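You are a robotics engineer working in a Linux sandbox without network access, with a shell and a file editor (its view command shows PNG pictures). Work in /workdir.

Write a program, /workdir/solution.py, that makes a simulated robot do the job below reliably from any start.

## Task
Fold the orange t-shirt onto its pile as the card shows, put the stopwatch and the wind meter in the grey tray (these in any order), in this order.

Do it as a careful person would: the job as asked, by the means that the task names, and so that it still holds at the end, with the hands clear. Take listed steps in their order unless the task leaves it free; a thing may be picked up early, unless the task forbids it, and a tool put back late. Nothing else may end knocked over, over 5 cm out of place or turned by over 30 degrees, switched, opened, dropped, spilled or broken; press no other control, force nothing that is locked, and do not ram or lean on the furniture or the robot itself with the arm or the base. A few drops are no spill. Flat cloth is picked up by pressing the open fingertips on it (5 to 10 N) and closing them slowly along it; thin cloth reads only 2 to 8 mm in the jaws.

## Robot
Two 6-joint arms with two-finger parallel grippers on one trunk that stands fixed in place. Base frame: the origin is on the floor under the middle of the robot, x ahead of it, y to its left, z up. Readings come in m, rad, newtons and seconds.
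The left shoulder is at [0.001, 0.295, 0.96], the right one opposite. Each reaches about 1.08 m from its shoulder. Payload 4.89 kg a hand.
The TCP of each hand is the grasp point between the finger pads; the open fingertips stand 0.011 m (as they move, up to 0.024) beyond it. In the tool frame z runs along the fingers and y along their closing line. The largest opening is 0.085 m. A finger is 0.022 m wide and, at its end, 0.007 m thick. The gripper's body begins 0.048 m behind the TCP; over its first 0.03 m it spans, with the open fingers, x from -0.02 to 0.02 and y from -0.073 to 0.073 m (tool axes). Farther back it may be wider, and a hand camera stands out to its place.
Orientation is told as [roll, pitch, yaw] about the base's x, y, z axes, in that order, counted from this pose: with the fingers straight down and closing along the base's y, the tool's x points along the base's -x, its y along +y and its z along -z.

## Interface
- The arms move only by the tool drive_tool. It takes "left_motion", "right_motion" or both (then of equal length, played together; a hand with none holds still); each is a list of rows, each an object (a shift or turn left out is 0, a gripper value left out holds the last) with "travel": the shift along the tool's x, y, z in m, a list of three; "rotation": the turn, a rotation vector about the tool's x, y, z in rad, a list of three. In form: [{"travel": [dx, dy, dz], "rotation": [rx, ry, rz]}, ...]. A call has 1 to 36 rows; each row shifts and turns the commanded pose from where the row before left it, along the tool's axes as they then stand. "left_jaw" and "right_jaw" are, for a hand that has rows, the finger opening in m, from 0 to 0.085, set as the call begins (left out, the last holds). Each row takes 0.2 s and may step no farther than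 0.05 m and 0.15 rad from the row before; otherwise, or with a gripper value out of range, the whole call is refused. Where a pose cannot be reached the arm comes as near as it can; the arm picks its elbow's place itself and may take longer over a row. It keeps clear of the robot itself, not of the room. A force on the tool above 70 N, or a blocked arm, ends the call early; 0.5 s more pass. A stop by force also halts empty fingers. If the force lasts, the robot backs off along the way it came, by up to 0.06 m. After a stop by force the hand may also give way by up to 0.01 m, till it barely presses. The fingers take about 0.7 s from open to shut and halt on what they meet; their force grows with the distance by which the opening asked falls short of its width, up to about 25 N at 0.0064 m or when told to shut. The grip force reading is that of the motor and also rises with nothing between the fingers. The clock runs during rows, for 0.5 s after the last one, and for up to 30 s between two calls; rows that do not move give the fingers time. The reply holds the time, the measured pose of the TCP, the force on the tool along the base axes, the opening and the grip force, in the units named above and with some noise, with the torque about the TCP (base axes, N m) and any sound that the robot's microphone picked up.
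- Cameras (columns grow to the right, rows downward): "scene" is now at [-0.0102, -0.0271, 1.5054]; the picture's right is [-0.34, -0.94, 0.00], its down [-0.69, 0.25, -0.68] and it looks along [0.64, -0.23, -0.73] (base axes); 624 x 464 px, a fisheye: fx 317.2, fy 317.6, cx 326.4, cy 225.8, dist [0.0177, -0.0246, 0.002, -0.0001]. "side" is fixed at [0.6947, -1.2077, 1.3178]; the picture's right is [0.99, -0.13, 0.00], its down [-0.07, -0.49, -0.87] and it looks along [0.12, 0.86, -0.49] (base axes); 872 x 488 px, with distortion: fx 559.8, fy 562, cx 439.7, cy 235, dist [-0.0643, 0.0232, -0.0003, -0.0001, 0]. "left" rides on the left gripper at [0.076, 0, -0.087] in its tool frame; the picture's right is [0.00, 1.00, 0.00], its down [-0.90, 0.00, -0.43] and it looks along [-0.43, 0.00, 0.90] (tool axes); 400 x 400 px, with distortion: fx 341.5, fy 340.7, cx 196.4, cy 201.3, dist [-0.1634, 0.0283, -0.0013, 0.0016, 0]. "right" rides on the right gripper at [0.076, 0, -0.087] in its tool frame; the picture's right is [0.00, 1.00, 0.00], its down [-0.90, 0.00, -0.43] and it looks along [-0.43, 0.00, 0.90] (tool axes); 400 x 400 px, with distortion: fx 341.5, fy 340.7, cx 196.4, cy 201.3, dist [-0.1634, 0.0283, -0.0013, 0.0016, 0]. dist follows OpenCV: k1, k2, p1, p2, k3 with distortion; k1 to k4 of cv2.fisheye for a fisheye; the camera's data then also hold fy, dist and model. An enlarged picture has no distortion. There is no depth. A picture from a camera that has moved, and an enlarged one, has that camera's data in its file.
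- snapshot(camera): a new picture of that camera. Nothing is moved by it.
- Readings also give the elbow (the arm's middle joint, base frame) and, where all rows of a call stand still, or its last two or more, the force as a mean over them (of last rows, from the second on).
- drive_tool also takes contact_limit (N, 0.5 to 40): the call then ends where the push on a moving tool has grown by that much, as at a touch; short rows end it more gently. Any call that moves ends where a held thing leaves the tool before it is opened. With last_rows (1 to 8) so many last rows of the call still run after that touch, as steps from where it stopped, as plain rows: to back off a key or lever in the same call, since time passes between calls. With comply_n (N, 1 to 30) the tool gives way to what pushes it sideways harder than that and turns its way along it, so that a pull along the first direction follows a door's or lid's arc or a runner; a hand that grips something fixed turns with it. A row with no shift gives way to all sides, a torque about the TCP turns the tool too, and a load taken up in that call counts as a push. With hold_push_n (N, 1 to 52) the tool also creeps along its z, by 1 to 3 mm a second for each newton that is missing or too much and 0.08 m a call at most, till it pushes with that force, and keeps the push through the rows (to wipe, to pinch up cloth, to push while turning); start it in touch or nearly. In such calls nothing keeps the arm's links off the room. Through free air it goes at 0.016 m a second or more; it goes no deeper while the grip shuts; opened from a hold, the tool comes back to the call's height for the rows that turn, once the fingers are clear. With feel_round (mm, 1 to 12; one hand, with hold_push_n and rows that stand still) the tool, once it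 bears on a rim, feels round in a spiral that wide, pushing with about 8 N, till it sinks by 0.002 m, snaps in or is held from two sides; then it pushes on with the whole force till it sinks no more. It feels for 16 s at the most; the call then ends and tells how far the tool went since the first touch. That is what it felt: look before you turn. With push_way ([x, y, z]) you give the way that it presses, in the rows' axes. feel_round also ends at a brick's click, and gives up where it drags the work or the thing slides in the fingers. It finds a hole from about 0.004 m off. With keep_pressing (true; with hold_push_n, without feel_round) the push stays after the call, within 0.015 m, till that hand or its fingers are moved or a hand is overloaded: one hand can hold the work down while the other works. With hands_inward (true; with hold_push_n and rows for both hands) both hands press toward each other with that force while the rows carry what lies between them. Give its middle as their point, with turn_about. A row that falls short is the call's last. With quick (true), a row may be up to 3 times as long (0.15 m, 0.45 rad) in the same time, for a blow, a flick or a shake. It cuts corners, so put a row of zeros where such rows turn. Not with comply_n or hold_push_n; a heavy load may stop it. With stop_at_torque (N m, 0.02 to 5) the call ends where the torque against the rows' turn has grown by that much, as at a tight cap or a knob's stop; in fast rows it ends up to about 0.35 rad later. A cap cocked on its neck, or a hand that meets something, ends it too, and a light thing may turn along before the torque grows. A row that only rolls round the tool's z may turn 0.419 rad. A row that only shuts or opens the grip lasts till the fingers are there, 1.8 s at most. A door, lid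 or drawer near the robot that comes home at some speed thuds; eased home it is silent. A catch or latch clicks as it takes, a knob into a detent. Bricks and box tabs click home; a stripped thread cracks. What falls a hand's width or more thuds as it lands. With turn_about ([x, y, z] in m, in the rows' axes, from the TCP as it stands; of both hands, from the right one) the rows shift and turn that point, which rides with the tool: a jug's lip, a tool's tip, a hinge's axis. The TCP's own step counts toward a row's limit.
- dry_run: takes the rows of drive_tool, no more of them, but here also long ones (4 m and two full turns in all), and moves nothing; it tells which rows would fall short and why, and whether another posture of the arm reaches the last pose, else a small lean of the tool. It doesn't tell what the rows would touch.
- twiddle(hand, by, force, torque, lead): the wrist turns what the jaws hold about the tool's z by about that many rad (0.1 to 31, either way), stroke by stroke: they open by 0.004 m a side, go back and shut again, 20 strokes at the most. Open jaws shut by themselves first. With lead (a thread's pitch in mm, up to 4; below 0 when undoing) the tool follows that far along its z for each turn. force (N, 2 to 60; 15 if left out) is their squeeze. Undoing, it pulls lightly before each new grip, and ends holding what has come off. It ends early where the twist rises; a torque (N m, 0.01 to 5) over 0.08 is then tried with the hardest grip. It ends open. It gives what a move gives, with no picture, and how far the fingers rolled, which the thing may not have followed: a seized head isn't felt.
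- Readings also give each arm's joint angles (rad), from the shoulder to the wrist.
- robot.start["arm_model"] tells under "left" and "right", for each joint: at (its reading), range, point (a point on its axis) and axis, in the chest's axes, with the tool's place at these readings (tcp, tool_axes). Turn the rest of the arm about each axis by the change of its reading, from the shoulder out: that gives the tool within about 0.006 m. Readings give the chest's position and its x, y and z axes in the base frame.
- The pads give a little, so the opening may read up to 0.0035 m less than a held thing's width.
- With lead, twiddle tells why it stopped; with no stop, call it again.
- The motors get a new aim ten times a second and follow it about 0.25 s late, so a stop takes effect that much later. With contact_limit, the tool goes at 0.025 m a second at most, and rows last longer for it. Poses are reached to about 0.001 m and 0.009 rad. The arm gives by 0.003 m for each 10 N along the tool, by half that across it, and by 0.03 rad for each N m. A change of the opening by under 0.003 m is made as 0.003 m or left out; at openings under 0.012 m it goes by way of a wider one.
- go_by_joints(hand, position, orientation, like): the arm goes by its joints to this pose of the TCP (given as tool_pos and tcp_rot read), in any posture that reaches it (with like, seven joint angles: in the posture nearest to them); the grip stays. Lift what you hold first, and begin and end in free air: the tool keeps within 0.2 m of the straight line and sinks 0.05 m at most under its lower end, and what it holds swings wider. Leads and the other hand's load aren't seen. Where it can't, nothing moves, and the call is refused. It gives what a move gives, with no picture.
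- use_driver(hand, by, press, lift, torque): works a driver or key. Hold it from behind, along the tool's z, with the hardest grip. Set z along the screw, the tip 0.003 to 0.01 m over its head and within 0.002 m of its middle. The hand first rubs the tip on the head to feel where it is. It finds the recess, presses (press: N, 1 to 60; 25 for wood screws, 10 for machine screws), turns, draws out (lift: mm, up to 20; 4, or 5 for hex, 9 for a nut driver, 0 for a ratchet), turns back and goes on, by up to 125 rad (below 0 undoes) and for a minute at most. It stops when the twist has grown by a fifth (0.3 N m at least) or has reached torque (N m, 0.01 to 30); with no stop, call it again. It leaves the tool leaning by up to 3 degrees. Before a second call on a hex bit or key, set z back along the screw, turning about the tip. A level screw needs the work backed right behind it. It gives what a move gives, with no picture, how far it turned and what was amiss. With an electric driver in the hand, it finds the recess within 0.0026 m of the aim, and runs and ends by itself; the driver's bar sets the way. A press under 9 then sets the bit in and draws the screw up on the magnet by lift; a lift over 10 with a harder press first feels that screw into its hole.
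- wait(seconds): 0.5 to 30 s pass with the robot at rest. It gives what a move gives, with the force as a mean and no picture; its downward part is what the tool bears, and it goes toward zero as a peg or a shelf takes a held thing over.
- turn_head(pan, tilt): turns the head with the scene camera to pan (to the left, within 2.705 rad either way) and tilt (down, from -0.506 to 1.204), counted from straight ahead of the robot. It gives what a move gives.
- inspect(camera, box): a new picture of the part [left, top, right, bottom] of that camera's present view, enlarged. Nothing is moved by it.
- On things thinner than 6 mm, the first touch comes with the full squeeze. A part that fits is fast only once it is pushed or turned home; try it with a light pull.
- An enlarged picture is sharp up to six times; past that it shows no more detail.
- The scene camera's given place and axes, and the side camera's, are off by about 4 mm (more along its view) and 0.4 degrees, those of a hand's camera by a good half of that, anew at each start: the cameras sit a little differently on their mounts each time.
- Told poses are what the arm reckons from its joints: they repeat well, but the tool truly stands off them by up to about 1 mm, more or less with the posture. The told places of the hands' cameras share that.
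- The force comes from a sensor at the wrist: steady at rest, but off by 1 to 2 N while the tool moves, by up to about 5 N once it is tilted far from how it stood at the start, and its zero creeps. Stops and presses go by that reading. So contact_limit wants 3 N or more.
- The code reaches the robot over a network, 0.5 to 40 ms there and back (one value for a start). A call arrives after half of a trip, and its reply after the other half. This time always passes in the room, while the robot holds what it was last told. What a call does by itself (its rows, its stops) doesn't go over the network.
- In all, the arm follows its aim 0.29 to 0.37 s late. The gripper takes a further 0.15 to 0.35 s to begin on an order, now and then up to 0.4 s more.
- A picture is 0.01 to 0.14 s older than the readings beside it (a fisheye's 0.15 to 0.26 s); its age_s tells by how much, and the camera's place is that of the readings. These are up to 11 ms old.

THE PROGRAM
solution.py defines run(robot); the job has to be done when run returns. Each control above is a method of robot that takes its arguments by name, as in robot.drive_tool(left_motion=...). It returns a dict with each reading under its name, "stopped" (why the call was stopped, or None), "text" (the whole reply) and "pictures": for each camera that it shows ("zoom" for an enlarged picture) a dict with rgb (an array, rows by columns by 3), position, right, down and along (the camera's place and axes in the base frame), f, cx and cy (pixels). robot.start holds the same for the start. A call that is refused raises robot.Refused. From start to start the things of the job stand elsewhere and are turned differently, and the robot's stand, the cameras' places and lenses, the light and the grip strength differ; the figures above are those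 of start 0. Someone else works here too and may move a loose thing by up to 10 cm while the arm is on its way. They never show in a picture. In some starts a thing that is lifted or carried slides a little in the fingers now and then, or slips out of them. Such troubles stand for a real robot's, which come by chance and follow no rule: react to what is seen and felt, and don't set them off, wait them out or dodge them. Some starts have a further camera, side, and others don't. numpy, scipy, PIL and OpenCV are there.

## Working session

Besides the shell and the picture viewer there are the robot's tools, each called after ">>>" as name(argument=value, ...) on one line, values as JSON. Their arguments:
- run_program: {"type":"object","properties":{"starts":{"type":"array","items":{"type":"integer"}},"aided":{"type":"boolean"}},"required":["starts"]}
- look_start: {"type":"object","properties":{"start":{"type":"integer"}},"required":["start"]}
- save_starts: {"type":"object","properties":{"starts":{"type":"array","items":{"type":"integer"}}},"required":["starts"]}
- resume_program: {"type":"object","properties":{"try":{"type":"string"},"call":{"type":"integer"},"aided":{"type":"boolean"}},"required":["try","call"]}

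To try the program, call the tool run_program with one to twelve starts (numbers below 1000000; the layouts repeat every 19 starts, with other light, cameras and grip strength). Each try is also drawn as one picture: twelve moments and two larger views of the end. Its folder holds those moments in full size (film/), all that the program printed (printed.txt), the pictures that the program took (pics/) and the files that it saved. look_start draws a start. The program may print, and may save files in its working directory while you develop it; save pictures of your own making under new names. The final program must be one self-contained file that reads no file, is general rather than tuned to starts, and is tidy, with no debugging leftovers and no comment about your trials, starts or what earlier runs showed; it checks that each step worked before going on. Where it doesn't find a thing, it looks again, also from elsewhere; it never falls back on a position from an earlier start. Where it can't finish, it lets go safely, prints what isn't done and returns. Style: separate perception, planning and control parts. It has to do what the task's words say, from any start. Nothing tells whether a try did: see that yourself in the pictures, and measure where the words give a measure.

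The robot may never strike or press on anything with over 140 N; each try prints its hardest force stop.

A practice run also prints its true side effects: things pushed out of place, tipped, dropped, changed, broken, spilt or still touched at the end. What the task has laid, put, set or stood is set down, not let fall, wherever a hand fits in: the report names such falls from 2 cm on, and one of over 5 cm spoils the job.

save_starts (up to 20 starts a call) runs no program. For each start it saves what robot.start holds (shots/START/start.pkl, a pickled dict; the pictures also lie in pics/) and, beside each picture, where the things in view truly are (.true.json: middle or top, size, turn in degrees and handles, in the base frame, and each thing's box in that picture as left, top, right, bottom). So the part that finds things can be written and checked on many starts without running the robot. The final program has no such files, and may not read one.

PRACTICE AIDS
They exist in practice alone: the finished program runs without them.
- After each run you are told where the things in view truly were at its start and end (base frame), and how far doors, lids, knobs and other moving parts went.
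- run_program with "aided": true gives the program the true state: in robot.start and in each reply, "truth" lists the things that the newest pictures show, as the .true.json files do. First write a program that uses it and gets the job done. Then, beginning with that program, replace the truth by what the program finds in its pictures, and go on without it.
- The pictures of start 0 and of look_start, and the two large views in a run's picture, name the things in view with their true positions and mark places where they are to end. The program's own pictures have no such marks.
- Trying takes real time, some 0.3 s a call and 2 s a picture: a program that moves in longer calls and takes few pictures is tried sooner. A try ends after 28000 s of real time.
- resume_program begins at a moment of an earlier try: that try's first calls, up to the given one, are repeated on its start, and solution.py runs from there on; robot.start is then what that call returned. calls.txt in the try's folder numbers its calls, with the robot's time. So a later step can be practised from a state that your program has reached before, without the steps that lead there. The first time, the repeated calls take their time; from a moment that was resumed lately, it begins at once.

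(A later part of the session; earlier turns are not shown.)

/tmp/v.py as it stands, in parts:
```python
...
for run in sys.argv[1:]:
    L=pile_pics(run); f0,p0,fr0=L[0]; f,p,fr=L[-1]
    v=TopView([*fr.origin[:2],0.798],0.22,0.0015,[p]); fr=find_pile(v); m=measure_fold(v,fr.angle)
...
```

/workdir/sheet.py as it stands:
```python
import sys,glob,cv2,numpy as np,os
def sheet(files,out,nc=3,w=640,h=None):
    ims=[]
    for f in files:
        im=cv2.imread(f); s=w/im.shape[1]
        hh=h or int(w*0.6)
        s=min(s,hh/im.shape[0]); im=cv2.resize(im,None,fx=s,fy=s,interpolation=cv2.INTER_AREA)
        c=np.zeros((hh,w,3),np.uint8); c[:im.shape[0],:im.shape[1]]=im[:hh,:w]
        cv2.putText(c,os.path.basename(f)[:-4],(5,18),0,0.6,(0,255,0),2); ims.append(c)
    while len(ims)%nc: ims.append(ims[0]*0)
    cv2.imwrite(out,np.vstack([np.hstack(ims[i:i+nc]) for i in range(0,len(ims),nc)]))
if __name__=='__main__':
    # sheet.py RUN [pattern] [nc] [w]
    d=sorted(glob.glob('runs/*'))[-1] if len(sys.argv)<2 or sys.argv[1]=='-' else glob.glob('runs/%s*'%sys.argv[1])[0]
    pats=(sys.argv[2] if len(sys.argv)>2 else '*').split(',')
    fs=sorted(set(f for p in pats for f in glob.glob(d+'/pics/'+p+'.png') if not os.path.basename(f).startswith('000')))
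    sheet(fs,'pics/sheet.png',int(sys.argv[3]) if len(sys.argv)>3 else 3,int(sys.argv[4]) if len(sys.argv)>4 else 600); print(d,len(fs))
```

>>> run_program(starts=[330,331,332,333,334,335,336,337,338,339])

```text
start 330: the program ran to its end; ended at 501 s after 191 calls; force stops 0; side effects: none; picture: runs/045_start330/film.png
truly, at the start (base frame, m): orange t-shirt middle [0.869, -0.28, 0.742], its own corners (two of the hem, then the upper outer ends) [[0.609, -0.097, 0.742], [0.61, -0.462, 0.743], [0.996, -0.554, 0.743], [0.996, -0.005, 0.743]], the middle of its top edge [1.093, -0.28, 0.742], 100% lying open; stopwatch middle [0.778, -0.527, 0.749], turned -76.0 degrees; grey tray top [0.729, 0.032, 0.744], turned -112.0 degrees; wind meter middle [0.825, -0.639, 0.749], turned -145.0 degrees; open day tray middle [0.729, 0.032, 0.752], turned -112.0 degrees; folded orange t-shirt middle [0.97, 0.128, 0.771], turned -89.0 degrees; folded orange t-shirt middle [0.978, 0.132, 0.75], turned -91.0 degrees
truly, at the end (base frame, m): orange t-shirt middle [0.954, 0.135, 0.795], its own corners (two of the hem, then the upper outer ends) [[1.041, 0.174, 0.788], [1.052, 0.115, 0.786], [1.009, 0.198, 0.802], [1.038, 0.102, 0.791]], the middle of its top edge [1.082, 0.134, 0.777], 27% lying open; stopwatch middle [0.72, 0.01, 0.753], turned -22.0 degrees; grey tray top [0.732, 0.033, 0.744], turned -112.0 degrees; wind meter middle [0.743, 0.061, 0.753], turned -112.0 degrees; spare receiver pack middle [0.19, -0.72, 0.74], turned 5.0 degrees
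truly, parts that move: blue tool box lid turns from 0 (shut) to 100 (open) degrees: -0 at the start, -0 to -0 on the way, -0 at the end; blue tool box latch turns from 0 (shut) to 80 (open) degrees: -0 at the start, -0 to -0 on the way, -0 at the end

start 331: the program ran to its end; ended at 640 s after 232 calls; force stops 0; side effects: none; picture: runs/045_start331/film.png
truly, at the start (base frame, m): orange t-shirt middle [0.706, 0.523, 0.742], its own corners (two of the hem, then the upper outer ends) [[0.394, 0.468, 0.742], [0.652, 0.21, 0.743], [0.99, 0.418, 0.743], [0.602, 0.806, 0.743]], the middle of its top edge [0.865, 0.681, 0.742], 100% lying open; stopwatch middle [0.801, 0.263, 0.749], turned -46.0 degrees; grey tray top [0.351, 0.669, 0.744], turned -49.0 degrees; wind meter middle [0.847, 0.154, 0.749], turned 101.0 degrees; open day tray middle [0.351, 0.669, 0.752], turned -49.0 degrees; spare receiver pack middle [0.537, -0.269, 0.74], turned 50.0 degrees
truly, at the end (base frame, m): orange t-shirt middle [0.486, 0.879, 0.795], its own corners (two of the hem, then the upper outer ends) [[0.503, 1.008, 0.787], [0.59, 0.91, 0.785], [0.491, 0.96, 0.805], [0.556, 0.909, 0.793]], the middle of its top edge [0.568, 0.964, 0.781], 27% lying open; stopwatch middle [0.332, 0.693, 0.753], turned 41.0 degrees; grey tray top [0.35, 0.671, 0.744], turned -49.0 degrees; wind meter middle [0.368, 0.649, 0.753], turned 131.0 degrees
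truly, parts that move: blue tool box lid turns from 0 (shut) to 100 (open) degrees: -0 at the start, -0 to -0 on the way, -0 at the end

start 332: the program ran to its end; ended at 471 s after 174 calls; force stops 0; side effects: none; picture: runs/045_start332/film.png
truly, at the start (base frame, m): orange t-shirt middle [0.869, -0.23, 0.742], its own corners (two of the hem, then the upper outer ends) [[0.609, -0.047, 0.742], [0.609, -0.412, 0.743], [0.996, -0.504, 0.743], [0.996, 0.045, 0.743]], the middle of its top edge [1.093, -0.23, 0.742], 100% lying open; stopwatch middle [0.87, -0.603, 0.749], turned -178.0 degrees; grey tray top [0.737, 0.119, 0.744], turned -91.0 degrees; wind meter middle [0.699, -0.548, 0.749], turned -177.0 degrees; open day tray middle [0.737, 0.119, 0.752], turned -91.0 degrees; folded orange t-shirt middle [0.97, 0.178, 0.771], turned -89.0 degrees; spare receiver pack middle [0.19, -0.67, 0.74], turned 5.0 degrees; folded orange t-shirt middle [0.978, 0.182, 0.75], turned -91.0 degrees
truly, at the end (base frame, m): orange t-shirt middle [0.954, 0.183, 0.796], its own corners (two of the hem, then the upper outer ends) [[1.048, 0.235, 0.785], [1.017, 0.178, 0.787], [1.007, 0.247, 0.804], [1.009, 0.195, 0.788]], the middle of its top edge [1.081, 0.185, 0.775], 27% lying open; stopwatch middle [0.738, 0.093, 0.753], turned -177.0 degrees; grey tray top [0.738, 0.119, 0.744], turned -91.0 degrees; wind meter middle [0.741, 0.148, 0.753], turned -90.0 degrees; spare receiver pack middle [0.19, -0.67, 0.74], turned 5.0 degrees
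truly, parts that move: blue tool box lid turns from 0 (shut) to 100 (open) degrees: -0 at the start, -0 to -0 on the way, -0 at the end; blue tool box latch turns from 0 (shut) to 80 (open) degrees: -0 at the start, -0 to -0 on the way, -0 at the end

start 333: the program ran to its end; ended at 463 s after 174 calls; force stops 0; side effects: none; picture: runs/045_start333/film.png
truly, at the start (base frame, m): orange t-shirt middle [0.869, -0.28, 0.742], its own corners (two of the hem, then the upper outer ends) [[0.609, -0.097, 0.742], [0.61, -0.462, 0.743], [0.996, -0.554, 0.743], [0.996, -0.005, 0.743]], the middle of its top edge [1.093, -0.28, 0.742], 100% lying open; stopwatch middle [0.796, -0.565, 0.749], turned -108.0 degrees; grey tray top [0.733, 0.056, 0.744], turned -102.0 degrees; wind meter middle [0.689, -0.679, 0.749], turned -102.0 degrees; open day tray middle [0.733, 0.056, 0.752], turned -102.0 degrees
truly, at the end (base frame, m): orange t-shirt middle [0.955, 0.133, 0.796], its own corners (two of the hem, then the upper outer ends) [[1.046, 0.188, 0.785], [1.032, 0.106, 0.794], [1.011, 0.201, 0.802], [0.993, 0.114, 0.79]], the middle of its top edge [1.085, 0.14, 0.773], 27% lying open; stopwatch middle [0.729, 0.028, 0.753], turned 163.0 degrees; grey tray top [0.735, 0.056, 0.744], turned -102.0 degrees; wind meter middle [0.742, 0.084, 0.753], turned -102.0 degrees; spare receiver pack middle [0.19, -0.72, 0.74], turned 5.0 degrees
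truly, parts that move: blue tool box lid turns from 0 (shut) to 100 (open) degrees: -0 at the start, -0 to -0 on the way, -0 at the end; blue tool box latch turns from 0 (shut) to 80 (open) degrees: -0 at the start, -0 to -0 on the way, -0 at the end

start 334: the program ran to its end; ended at 682 s after 251 calls; force stops 0; side effects: none; picture: runs/045_start334/film.png
truly, at the start (base frame, m): orange t-shirt middle [0.706, 0.523, 0.742], its own corners (two of the hem, then the upper outer ends) [[0.394, 0.468, 0.742], [0.652, 0.21, 0.743], [0.99, 0.418, 0.743], [0.602, 0.806, 0.743]], the middle of its top edge [0.865, 0.681, 0.742], 100% lying open; stopwatch middle [0.982, 0.229, 0.749], turned 21.0 degrees; grey tray top [0.347, 0.62, 0.744], turned -45.0 degrees; wind meter middle [0.889, 0.19, 0.749], turned -137.0 degrees; open day tray middle [0.347, 0.62, 0.752], turned -45.0 degrees; spare servo pack middle [0.445, -0.361, 0.74], turned 39.0 degrees; spare receiver pack middle [0.537, -0.269, 0.74], turned 50.0 degrees; folded orange t-shirt middle [0.49, 0.882, 0.771], turned -44.0 degrees; folded orange t-shirt middle [0.493, 0.891, 0.75], turned -46.0 degrees
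truly, at the end (base frame, m): orange t-shirt middle [0.492, 0.868, 0.794], its own corners (two of the hem, then the upper outer ends) [[0.544, 0.946, 0.787], [0.598, 0.904, 0.786], [0.511, 0.948, 0.797], [0.529, 0.901, 0.786]], the middle of its top edge [0.59, 0.945, 0.783], 27% lying open; stopwatch middle [0.331, 0.639, 0.753], turned 42.0 degrees; grey tray top [0.349, 0.62, 0.744], turned -45.0 degrees; wind meter middle [0.369, 0.597, 0.753], turned -45.0 degrees
truly, parts that move: blue tool box lid turns from 0 (shut) to 100 (open) degrees: -0 at the start, -0 to -0 on the way, -0 at the end

start 335: the program ran to its end; ended at 463 s after 173 calls; force stops 0; side effects: none; picture: runs/045_start335/film.png
truly, at the start (base frame, m): orange t-shirt middle [0.869, -0.23, 0.742], its own corners (two of the hem, then the upper outer ends) [[0.609, -0.047, 0.742], [0.609, -0.412, 0.743], [0.996, -0.504, 0.743], [0.996, 0.045, 0.743]], the middle of its top edge [1.093, -0.23, 0.742], 100% lying open; stopwatch middle [0.749, -0.493, 0.749], turned -73.0 degrees; grey tray top [0.703, 0.083, 0.744], turned -87.0 degrees; wind meter middle [0.784, -0.641, 0.749], turned -107.0 degrees; open day tray middle [0.703, 0.083, 0.752], turned -87.0 degrees; spare receiver pack middle [0.19, -0.67, 0.74], turned 5.0 degrees; leaflet middle [0.449, -1.03, 0.863], turned -90.0 degrees; spare servo pack middle [0.06, -0.67, 0.74], turned -6.0 degrees
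truly, at the end (base frame, m): orange t-shirt middle [0.954, 0.189, 0.796], its own corners (two of the hem, then the upper outer ends) [[1.053, 0.246, 0.786], [1.028, 0.162, 0.796], [1.005, 0.255, 0.808], [1.027, 0.172, 0.789]], the middle of its top edge [1.079, 0.194, 0.779], 27% lying open; stopwatch middle [0.705, 0.055, 0.753], turned 3.0 degrees; grey tray top [0.705, 0.084, 0.744], turned -87.0 degrees; wind meter middle [0.703, 0.113, 0.753], turned -87.0 degrees; spare receiver pack middle [0.19, -0.67, 0.74], turned 5.0 degrees
truly, parts that move: blue tool box lid turns from 0 (shut) to 100 (open) degrees: -0 at the start, -0 to -0 on the way, -0 at the end

start 336: the program ran to its end; ended at 595 s after 228 calls; force stops 0; side effects: none; picture: runs/045_start336/film.png
truly, at the start (base frame, m): orange t-shirt middle [0.742, 0.487, 0.742], its own corners (two of the hem, then the upper outer ends) [[0.429, 0.433, 0.742], [0.687, 0.175, 0.743], [1.026, 0.383, 0.743], [0.637, 0.771, 0.743]], the middle of its top edge [0.9, 0.646, 0.742], 100% lying open; stopwatch middle [0.875, 0.29, 0.749], turned -65.0 degrees; grey tray top [0.398, 0.585, 0.744], turned -43.0 degrees; wind meter middle [0.992, 0.259, 0.749], turned 40.0 degrees; open day tray middle [0.398, 0.585, 0.752], turned -43.0 degrees; spare servo pack middle [0.481, -0.396, 0.74], turned 39.0 degrees; folded orange t-shirt middle [0.525, 0.846, 0.771], turned -44.0 degrees; spare receiver pack middle [0.573, -0.304, 0.74], turned 50.0 degrees; folded orange t-shirt middle [0.528, 0.856, 0.75], turned -46.0 degrees
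truly, at the end (base frame, m): orange t-shirt middle [0.53, 0.831, 0.794], its own corners (two of the hem, then the upper outer ends) [[0.583, 0.898, 0.789], [0.635, 0.836, 0.788], [0.542, 0.911, 0.796], [0.601, 0.846, 0.787]], the middle of its top edge [0.617, 0.922, 0.773], 28% lying open; stopwatch middle [0.381, 0.605, 0.753], turned -130.0 degrees; grey tray top [0.4, 0.584, 0.744], turned -43.0 degrees; wind meter middle [0.421, 0.563, 0.753], turned -43.0 degrees
truly, parts that move: blue tool box lid turns from 0 (shut) to 100 (open) degrees: -0 at the start, -0 to -0 on the way, -0 at the end; blue tool box latch turns from 0 (shut) to 80 (open) degrees: -0 at the start, -0 to -0 on the way, -0 at the end

start 337: the program ran to its end; ended at 616 s after 240 calls; force stops 0; side effects: none; picture: runs/045_start337/film.png
truly, at the start (base frame, m): orange t-shirt middle [0.869, -0.23, 0.742], its own corners (two of the hem, then the upper outer ends) [[0.609, -0.048, 0.742], [0.609, -0.412, 0.743], [0.996, -0.504, 0.743], [0.996, 0.044, 0.743]], the middle of its top edge [1.093, -0.23, 0.742], 100% lying open; stopwatch middle [0.761, -0.473, 0.749], turned -109.0 degrees; grey tray top [0.709, 0.105, 0.744], turned -79.0 degrees; wind meter middle [0.9, -0.539, 0.749], turned 96.0 degrees; open day tray middle [0.709, 0.105, 0.752], turned -79.0 degrees
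truly, at the end (base frame, m): orange t-shirt middle [0.956, 0.185, 0.796], its own corners (two of the hem, then the upper outer ends) [[1.052, 0.245, 0.783], [1.031, 0.157, 0.791], [1.004, 0.257, 0.807], [1.015, 0.125, 0.801]], the middle of its top edge [1.083, 0.195, 0.772], 26% lying open; stopwatch middle [0.716, 0.076, 0.753], turned -170.0 degrees; grey tray top [0.711, 0.105, 0.744], turned -79.0 degrees; wind meter middle [0.705, 0.134, 0.753], turned 101.0 degrees; spare receiver pack middle [0.19, -0.67, 0.74], turned 5.0 degrees
truly, parts that move: blue tool box lid turns from 0 (shut) to 100 (open) degrees: -0 at the start, -0 to -0 on the way, -0 at the end; blue tool box latch turns from 0 (shut) to 80 (open) degrees: -0 at the start, -0 to -0 on the way, -0 at the end

start 338: the program ran to its end; ended at 459 s after 171 calls; force stops 0; side effects: none; picture: runs/045_start338/film.png
truly, at the start (base frame, m): orange t-shirt middle [0.869, -0.23, 0.742], its own corners (two of the hem, then the upper outer ends) [[0.609, -0.047, 0.742], [0.609, -0.412, 0.743], [0.996, -0.504, 0.743], [0.996, 0.045, 0.743]], the middle of its top edge [1.093, -0.23, 0.742], 100% lying open; stopwatch middle [0.834, -0.461, 0.749], turned -56.0 degrees; grey tray top [0.74, 0.121, 0.744], turned -95.0 degrees; wind meter middle [0.698, -0.619, 0.749], turned -129.0 degrees; open day tray middle [0.74, 0.121, 0.752], turned -95.0 degrees
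truly, at the end (base frame, m): orange t-shirt middle [0.955, 0.191, 0.795], its own corners (two of the hem, then the upper outer ends) [[1.056, 0.232, 0.783], [1.021, 0.174, 0.794], [1.013, 0.263, 0.807], [1.018, 0.143, 0.791]], the middle of its top edge [1.082, 0.207, 0.773], 26% lying open; stopwatch middle [0.738, 0.094, 0.753], turned -6.0 degrees; grey tray top [0.741, 0.121, 0.744], turned -95.0 degrees; wind meter middle [0.743, 0.15, 0.753], turned -95.0 degrees; spare receiver pack middle [0.19, -0.67, 0.74], turned 5.0 degrees
truly, parts that move: blue tool box lid turns from 0 (shut) to 100 (open) degrees: -0 at the start, -0 to -0 on the way, -0 at the end; blue tool box latch turns from 0 (shut) to 80 (open) degrees: -0 at the start, -0 to -0 on the way, -0 at the end

start 339: the program ran to its end; ended at 471 s after 174 calls; force stops 0; side effects: none; picture: runs/045_start339/film.png
truly, at the start (base frame, m): orange t-shirt middle [0.869, -0.23, 0.742], its own corners (two of the hem, then the upper outer ends) [[0.609, -0.047, 0.742], [0.609, -0.412, 0.743], [0.996, -0.504, 0.743], [0.996, 0.045, 0.743]], the middle of its top edge [1.093, -0.23, 0.742], 100% lying open; stopwatch middle [0.864, -0.522, 0.749], turned -111.0 degrees; grey tray top [0.734, 0.089, 0.744], turned -94.0 degrees; wind meter middle [0.757, -0.481, 0.749], turned 70.0 degrees; open day tray middle [0.734, 0.089, 0.752], turned -94.0 degrees; folded orange t-shirt middle [0.97, 0.178, 0.771], turned -89.0 degrees; folded orange t-shirt middle [0.978, 0.182, 0.75], turned -91.0 degrees
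truly, at the end (base frame, m): orange t-shirt middle [0.956, 0.186, 0.796], its own corners (two of the hem, then the upper outer ends) [[1.042, 0.26, 0.783], [1.032, 0.187, 0.793], [1.026, 0.238, 0.803], [1.01, 0.142, 0.797]], the middle of its top edge [1.08, 0.196, 0.778], 27% lying open; stopwatch middle [0.736, 0.065, 0.753], turned 176.0 degrees; grey tray top [0.738, 0.092, 0.744], turned -94.0 degrees; wind meter middle [0.739, 0.122, 0.753], turned 86.0 degrees; spare receiver pack middle [0.19, -0.67, 0.74], turned 5.0 degrees
truly, parts that move: blue tool box lid turns from 0 (shut) to 100 (open) degrees: -0 at the start, -0 to -0 on the way, -0 at the end; blue tool box latch turns from 0 (shut) to 80 (open) degrees: -0 at the start, -0 to -0 on the way, -0 at the end
```

```bash
cd /workdir && export OMP_NUM_THREADS=1; for r in runs/045_*; do echo "$r: [$(cat $r/printed.txt | head -5)]"; done; sed -i 's/L=pile_pics(run); f0/L=[x for x in pile_pics(run) if "000_" not in x[0]]; f0/' /tmp/v.py; timeout 200 python3 /tmp/v.py runs/045_*; cmp solution.py runs/045_start330/solution.py && echo same
```

```text
runs/045_start330: []
runs/045_start331: []
runs/045_start332: []
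runs/045_start333: []
runs/045_start334: []
runs/045_start335: []
runs/045_start336: []
runs/045_start337: []
runs/045_start338: []
runs/045_start339: []
330 020_left.png 158_left.png len 239 wid 197 excess 11 from home [-9.  8.] turn 3.9
331 022_left.png 224_left.png len 237 wid 204 excess 13 from home [-3. -1.] turn 2.3
332 020_left.png 158_left.png len 237 wid 198 excess 2 from home [-6.  3.] turn 2.2
333 020_left.png 158_left.png len 239 wid 194 excess 9 from home [-8.  8.] turn 1.9
334 022_left.png 245_left.png len 246 wid 201 excess 8 from home [ -2. -12.] turn -3.0
335 020_left.png 158_left.png len 241 wid 198 excess 7 from home [-5.  9.] turn 3.4
336 022_left.png 220_left.png len 240 wid 205 excess 8 from home [ -2. -20.] turn 2.1
337 020_left.png 160_left.png len 240 wid 195 excess 8 from home [-2.  4.] turn 4.0
338 020_left.png 155_left.png len 241 wid 193 excess 9 from home [-5. 15.] turn 4.3
339 020_left.png 158_left.png len 240 wid 202 excess 8 from home [-5.  9.] turn 3.8
same
```

View /tmp/s.png

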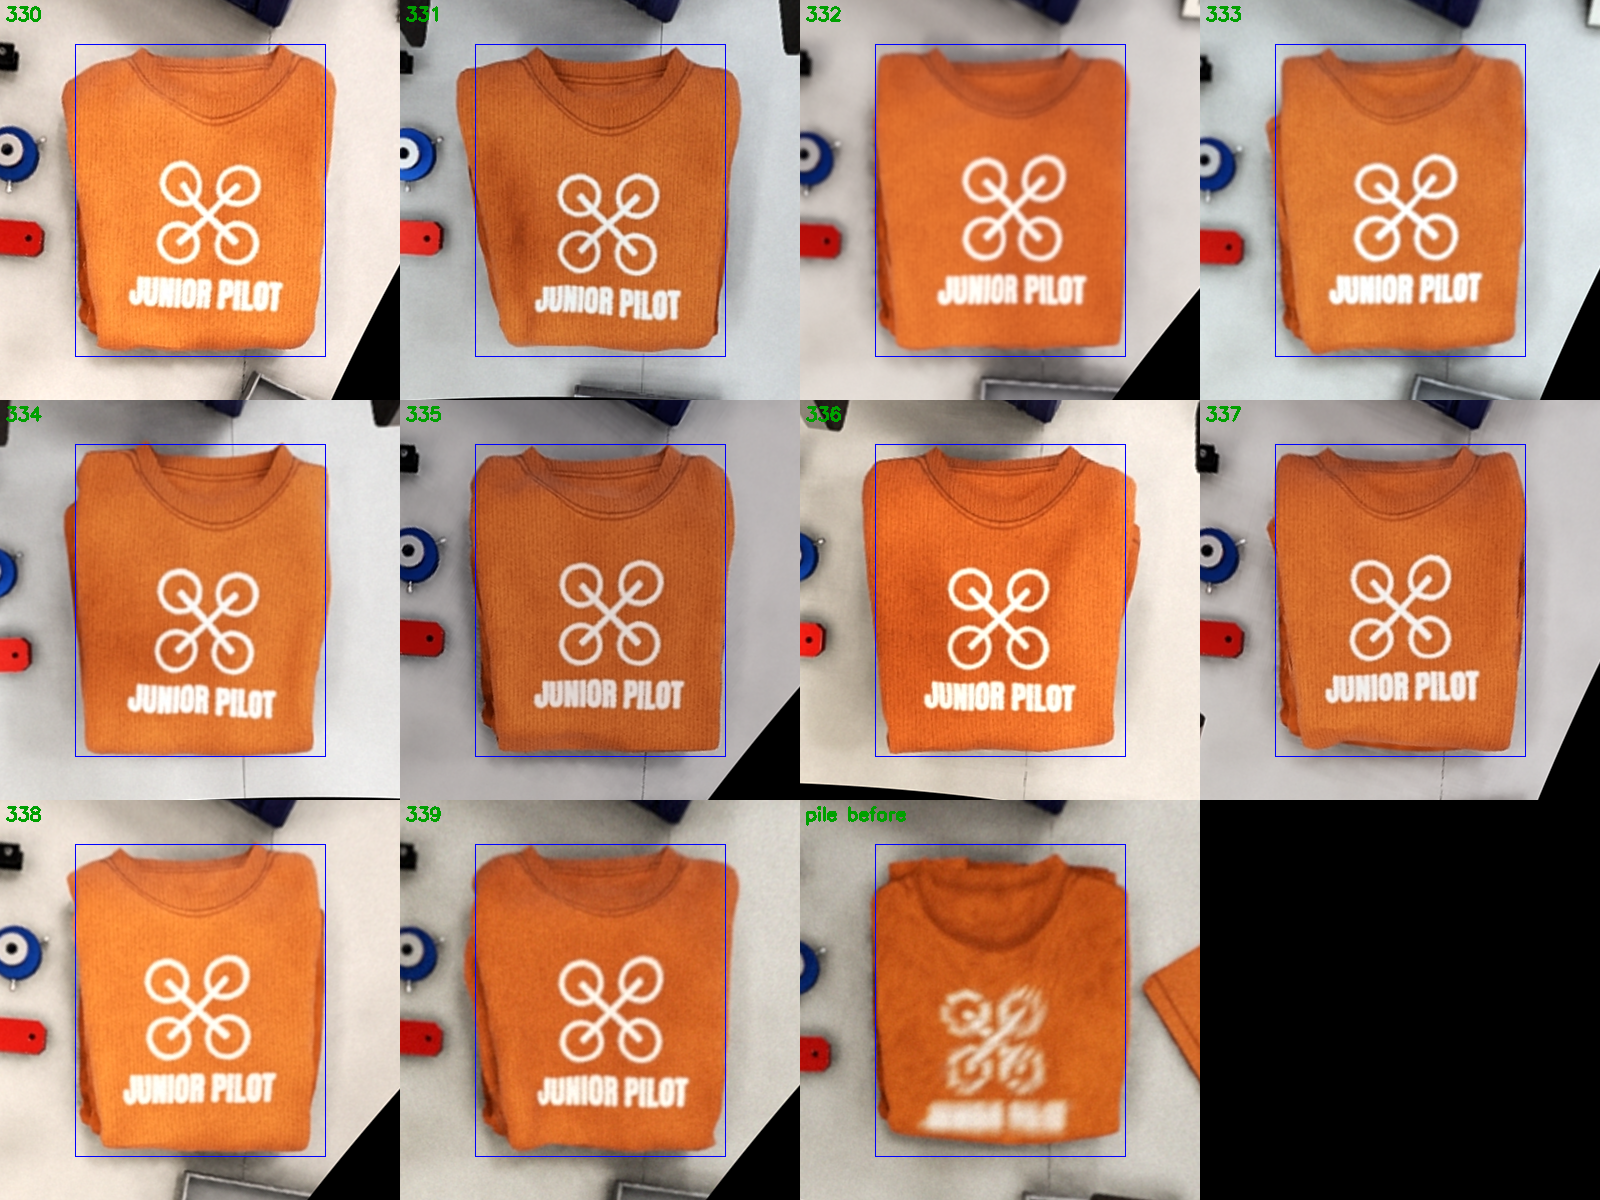

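```bash
cd /workdir && export OMP_NUM_THREADS=1 && for n in 330 331 334 336 337 335; do echo "$n: $(ls runs/045_start$n/pics/*.png | xargs -n1 basename | sed 's/.png//; s/_left/L/; s/_right/R/; s/_scene/S/' | tr '\n' ' ')"; done; python3 - <<'E'
from sheet import sheet
import glob,os
f=[x for x in sorted(glob.glob('runs/045_start337/pics/*.png')) if int(os.path.basename(x)[:3])>160]
sheet(f,'/tmp/s.png',8,200,200)
f=[x for x in sorted(glob.glob('runs/045_start330/pics/*.png')) if int(os.path.basename(x)[:3])>158]
g=[x for x in sorted(glob.glob('runs/045_start334/pics/*.png')) if 40<int(os.path.basename(x)[:3])<150 or int(os.path.basename(x)[:3])>245]
sheet(f+g,'/tmp/s2.png',9,178,178)
E
```

```text
330: 000L 000R 000S 000_side 005S 007S 009S 012R 014R 017R 020L 023L 031L 034L 037R 040R 043L 059L 062R 083R 086L 094L 097L 109L 117L 119L 133L 136L 158L 162R 164R 166R 174R 181R 184R 186R 188R 198R 200R 202R 204R 206R 213R 220L 223L 225L 
331: 000L 000R 000S 000_side 005S 007S 009S 012L 014L 017L 020L 022L 025L 033L 036L 040R 043R 046L 062L 065L 067L 084L 086L 089L 091L 108L 110L 113L 126L 129L 137L 139L 156L 163L 170L 177L 184L 186L 200L 202L 224L 226L 229L 231L 238L 245L 248L 250L 252L 258L 266L 268L 270L 
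334: 000L 000R 000S 000_side 005S 007S 009S 012L 014L 017L 020L 022L 025L 033L 036L 040R 043R 046L 062L 065L 067L 078L 080L 083L 086L 088L 105L 107L 110L 112L 129L 131L 134L 147L 149L 157L 159L 176L 184L 191L 198L 204L 207L 221L 223L 245L 247L 249L 251L 259L 266L 268L 271L 273L 279L 286L 289L 291L 
336: 000L 000R 000S 000_side 005S 007S 009S 012L 014L 017L 020L 022L 025L 033L 036L 040R 043R 046L 062L 065L 068L 085L 087L 090L 092L 108L 110L 113L 126L 128L 136L 139L 150L 158L 165L 172L 179L 181L 195L 197L 220L 222L 224L 226L 234L 241L 243L 245L 247L 254L 261L 263L 265L 
337: 000L 000R 000S 000_side 005S 007S 009S 012R 014R 017R 020L 023L 031L 034L 037R 040R 043L 059L 062R 084R 086L 094L 097L 110L 118L 120L 135L 137L 160L 163R 166R 168R 175R 183R 185R 187R 190R 196R 206R 208R 210R 212R 214R 220R 231L 233L 235L 238R 244R 254L 257L 259L 262R 267R 275L 277L 279L 
335: 000L 000R 000S 000_side 005S 007S 009S 012R 014R 017R 020L 023L 031L 034L 037R 040R 043L 059L 062R 083R 085L 093L 096L 108L 116L 118L 133L 135L 158L 161R 164R 166R 173R 181R 183R 185R 188R 194R 202L 204L 206L 
```

View /tmp/s.png

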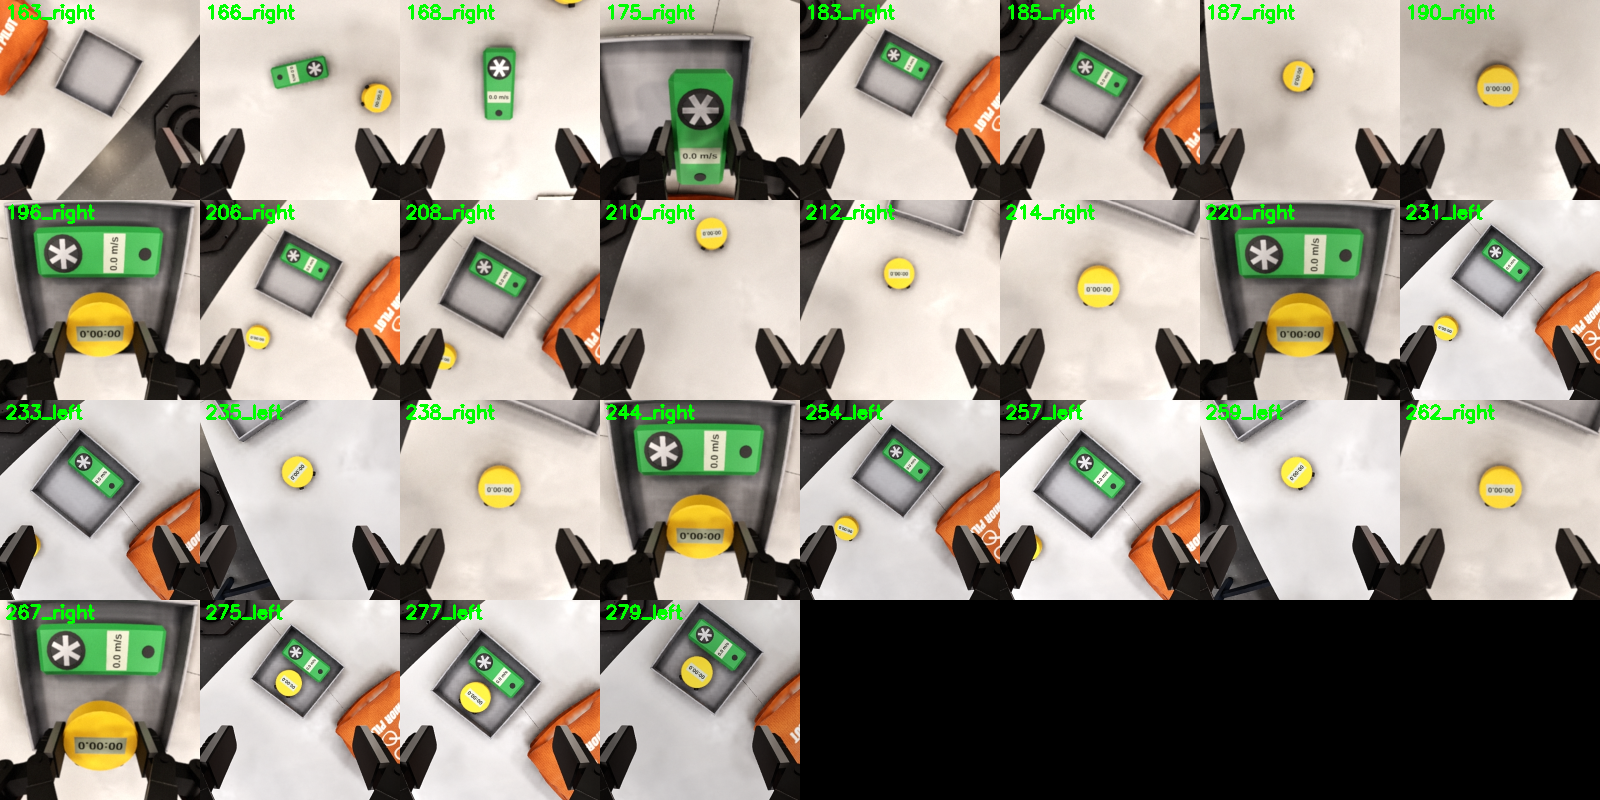

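View /tmp/s2.png

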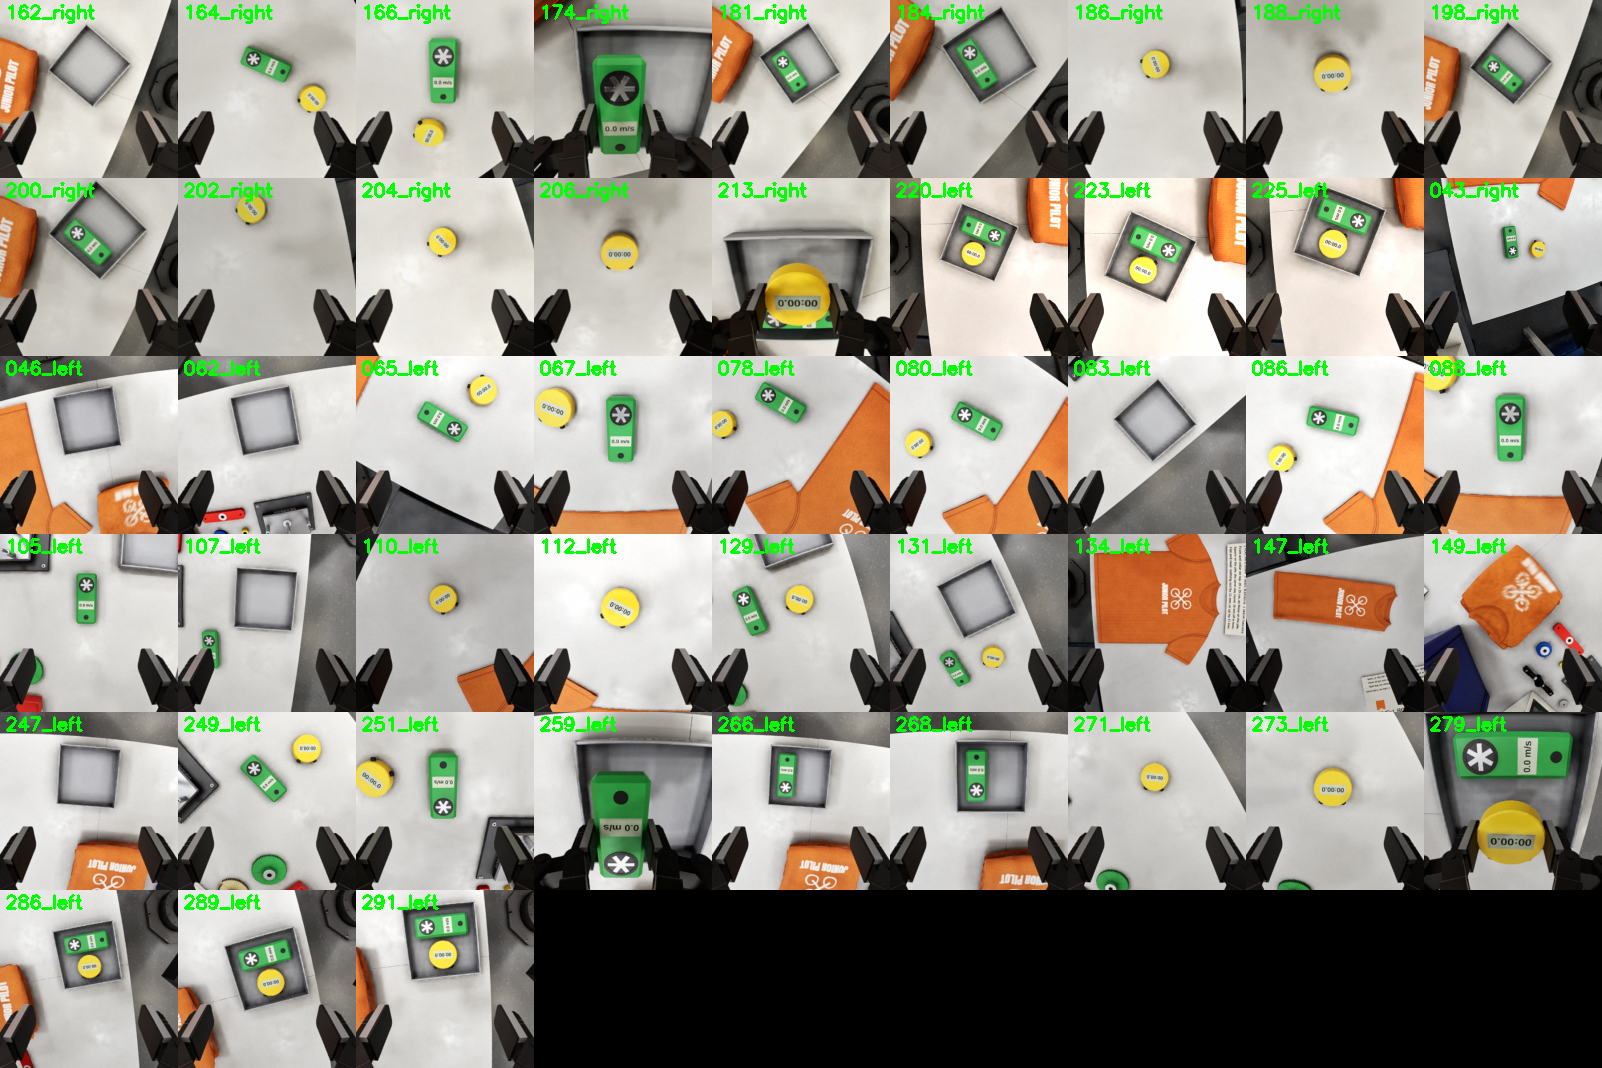

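```bash
cd /workdir && export OMP_NUM_THREADS=1 && timeout 150 python3 /tmp/v.py runs/043_start32[0-79]; cmp solution.py runs/045_start339/solution.py && echo "solution.py is the tested file"; grep -n "open(\|pickle\|truth\|imwrite\|log(" solution.py; grep -c "" solution.py
```

```text
320 020_left.png 164_left.png len 246 wid 197 excess 6 from home [-12.   1.] turn 2.8
321 021_left.png 159_left.png len 237 wid 194 excess 2 from home [-10.   3.] turn 5.6
322 020_left.png 178_left.png len 239 wid 192 excess 5 from home [-12.   7.] turn 1.9
323 020_left.png 173_left.png len 241 wid 193 excess 7 from home [-10.   9.] turn 6.5
324 020_left.png 163_left.png len 241 wid 197 excess 7 from home [-9. 10.] turn 5.2
325 020_left.png 163_left.png len 239 wid 201 excess 5 from home [-10.   6.] turn 3.8
326 021_left.png 165_left.png len 242 wid 196 excess 7 from home [-10.   7.] turn 2.4
327 020_left.png 169_left.png len 247 wid 195 excess 4 from home [-9.  5.] turn 1.3
329 021_left.png 165_left.png len 241 wid 192 excess 4 from home [-15.   9.] turn 3.7
solution.py is the tested file
1749
```

View /tmp/s.png

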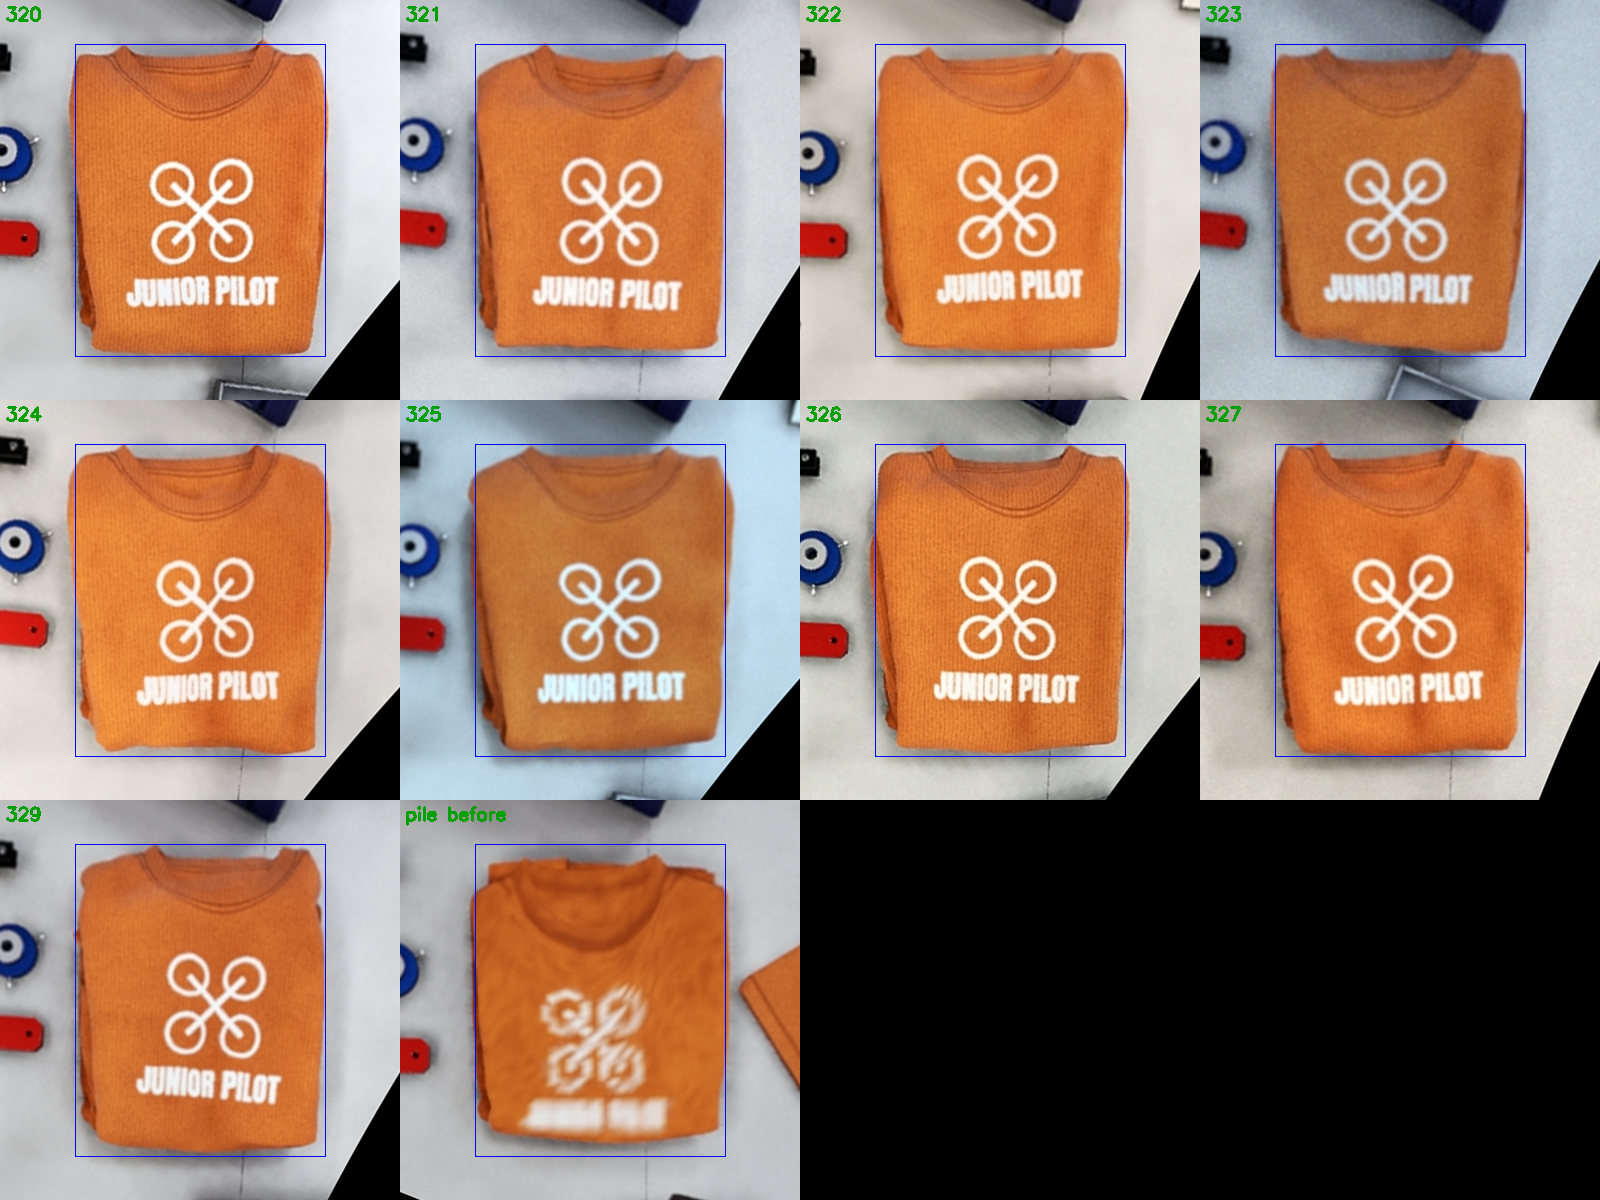

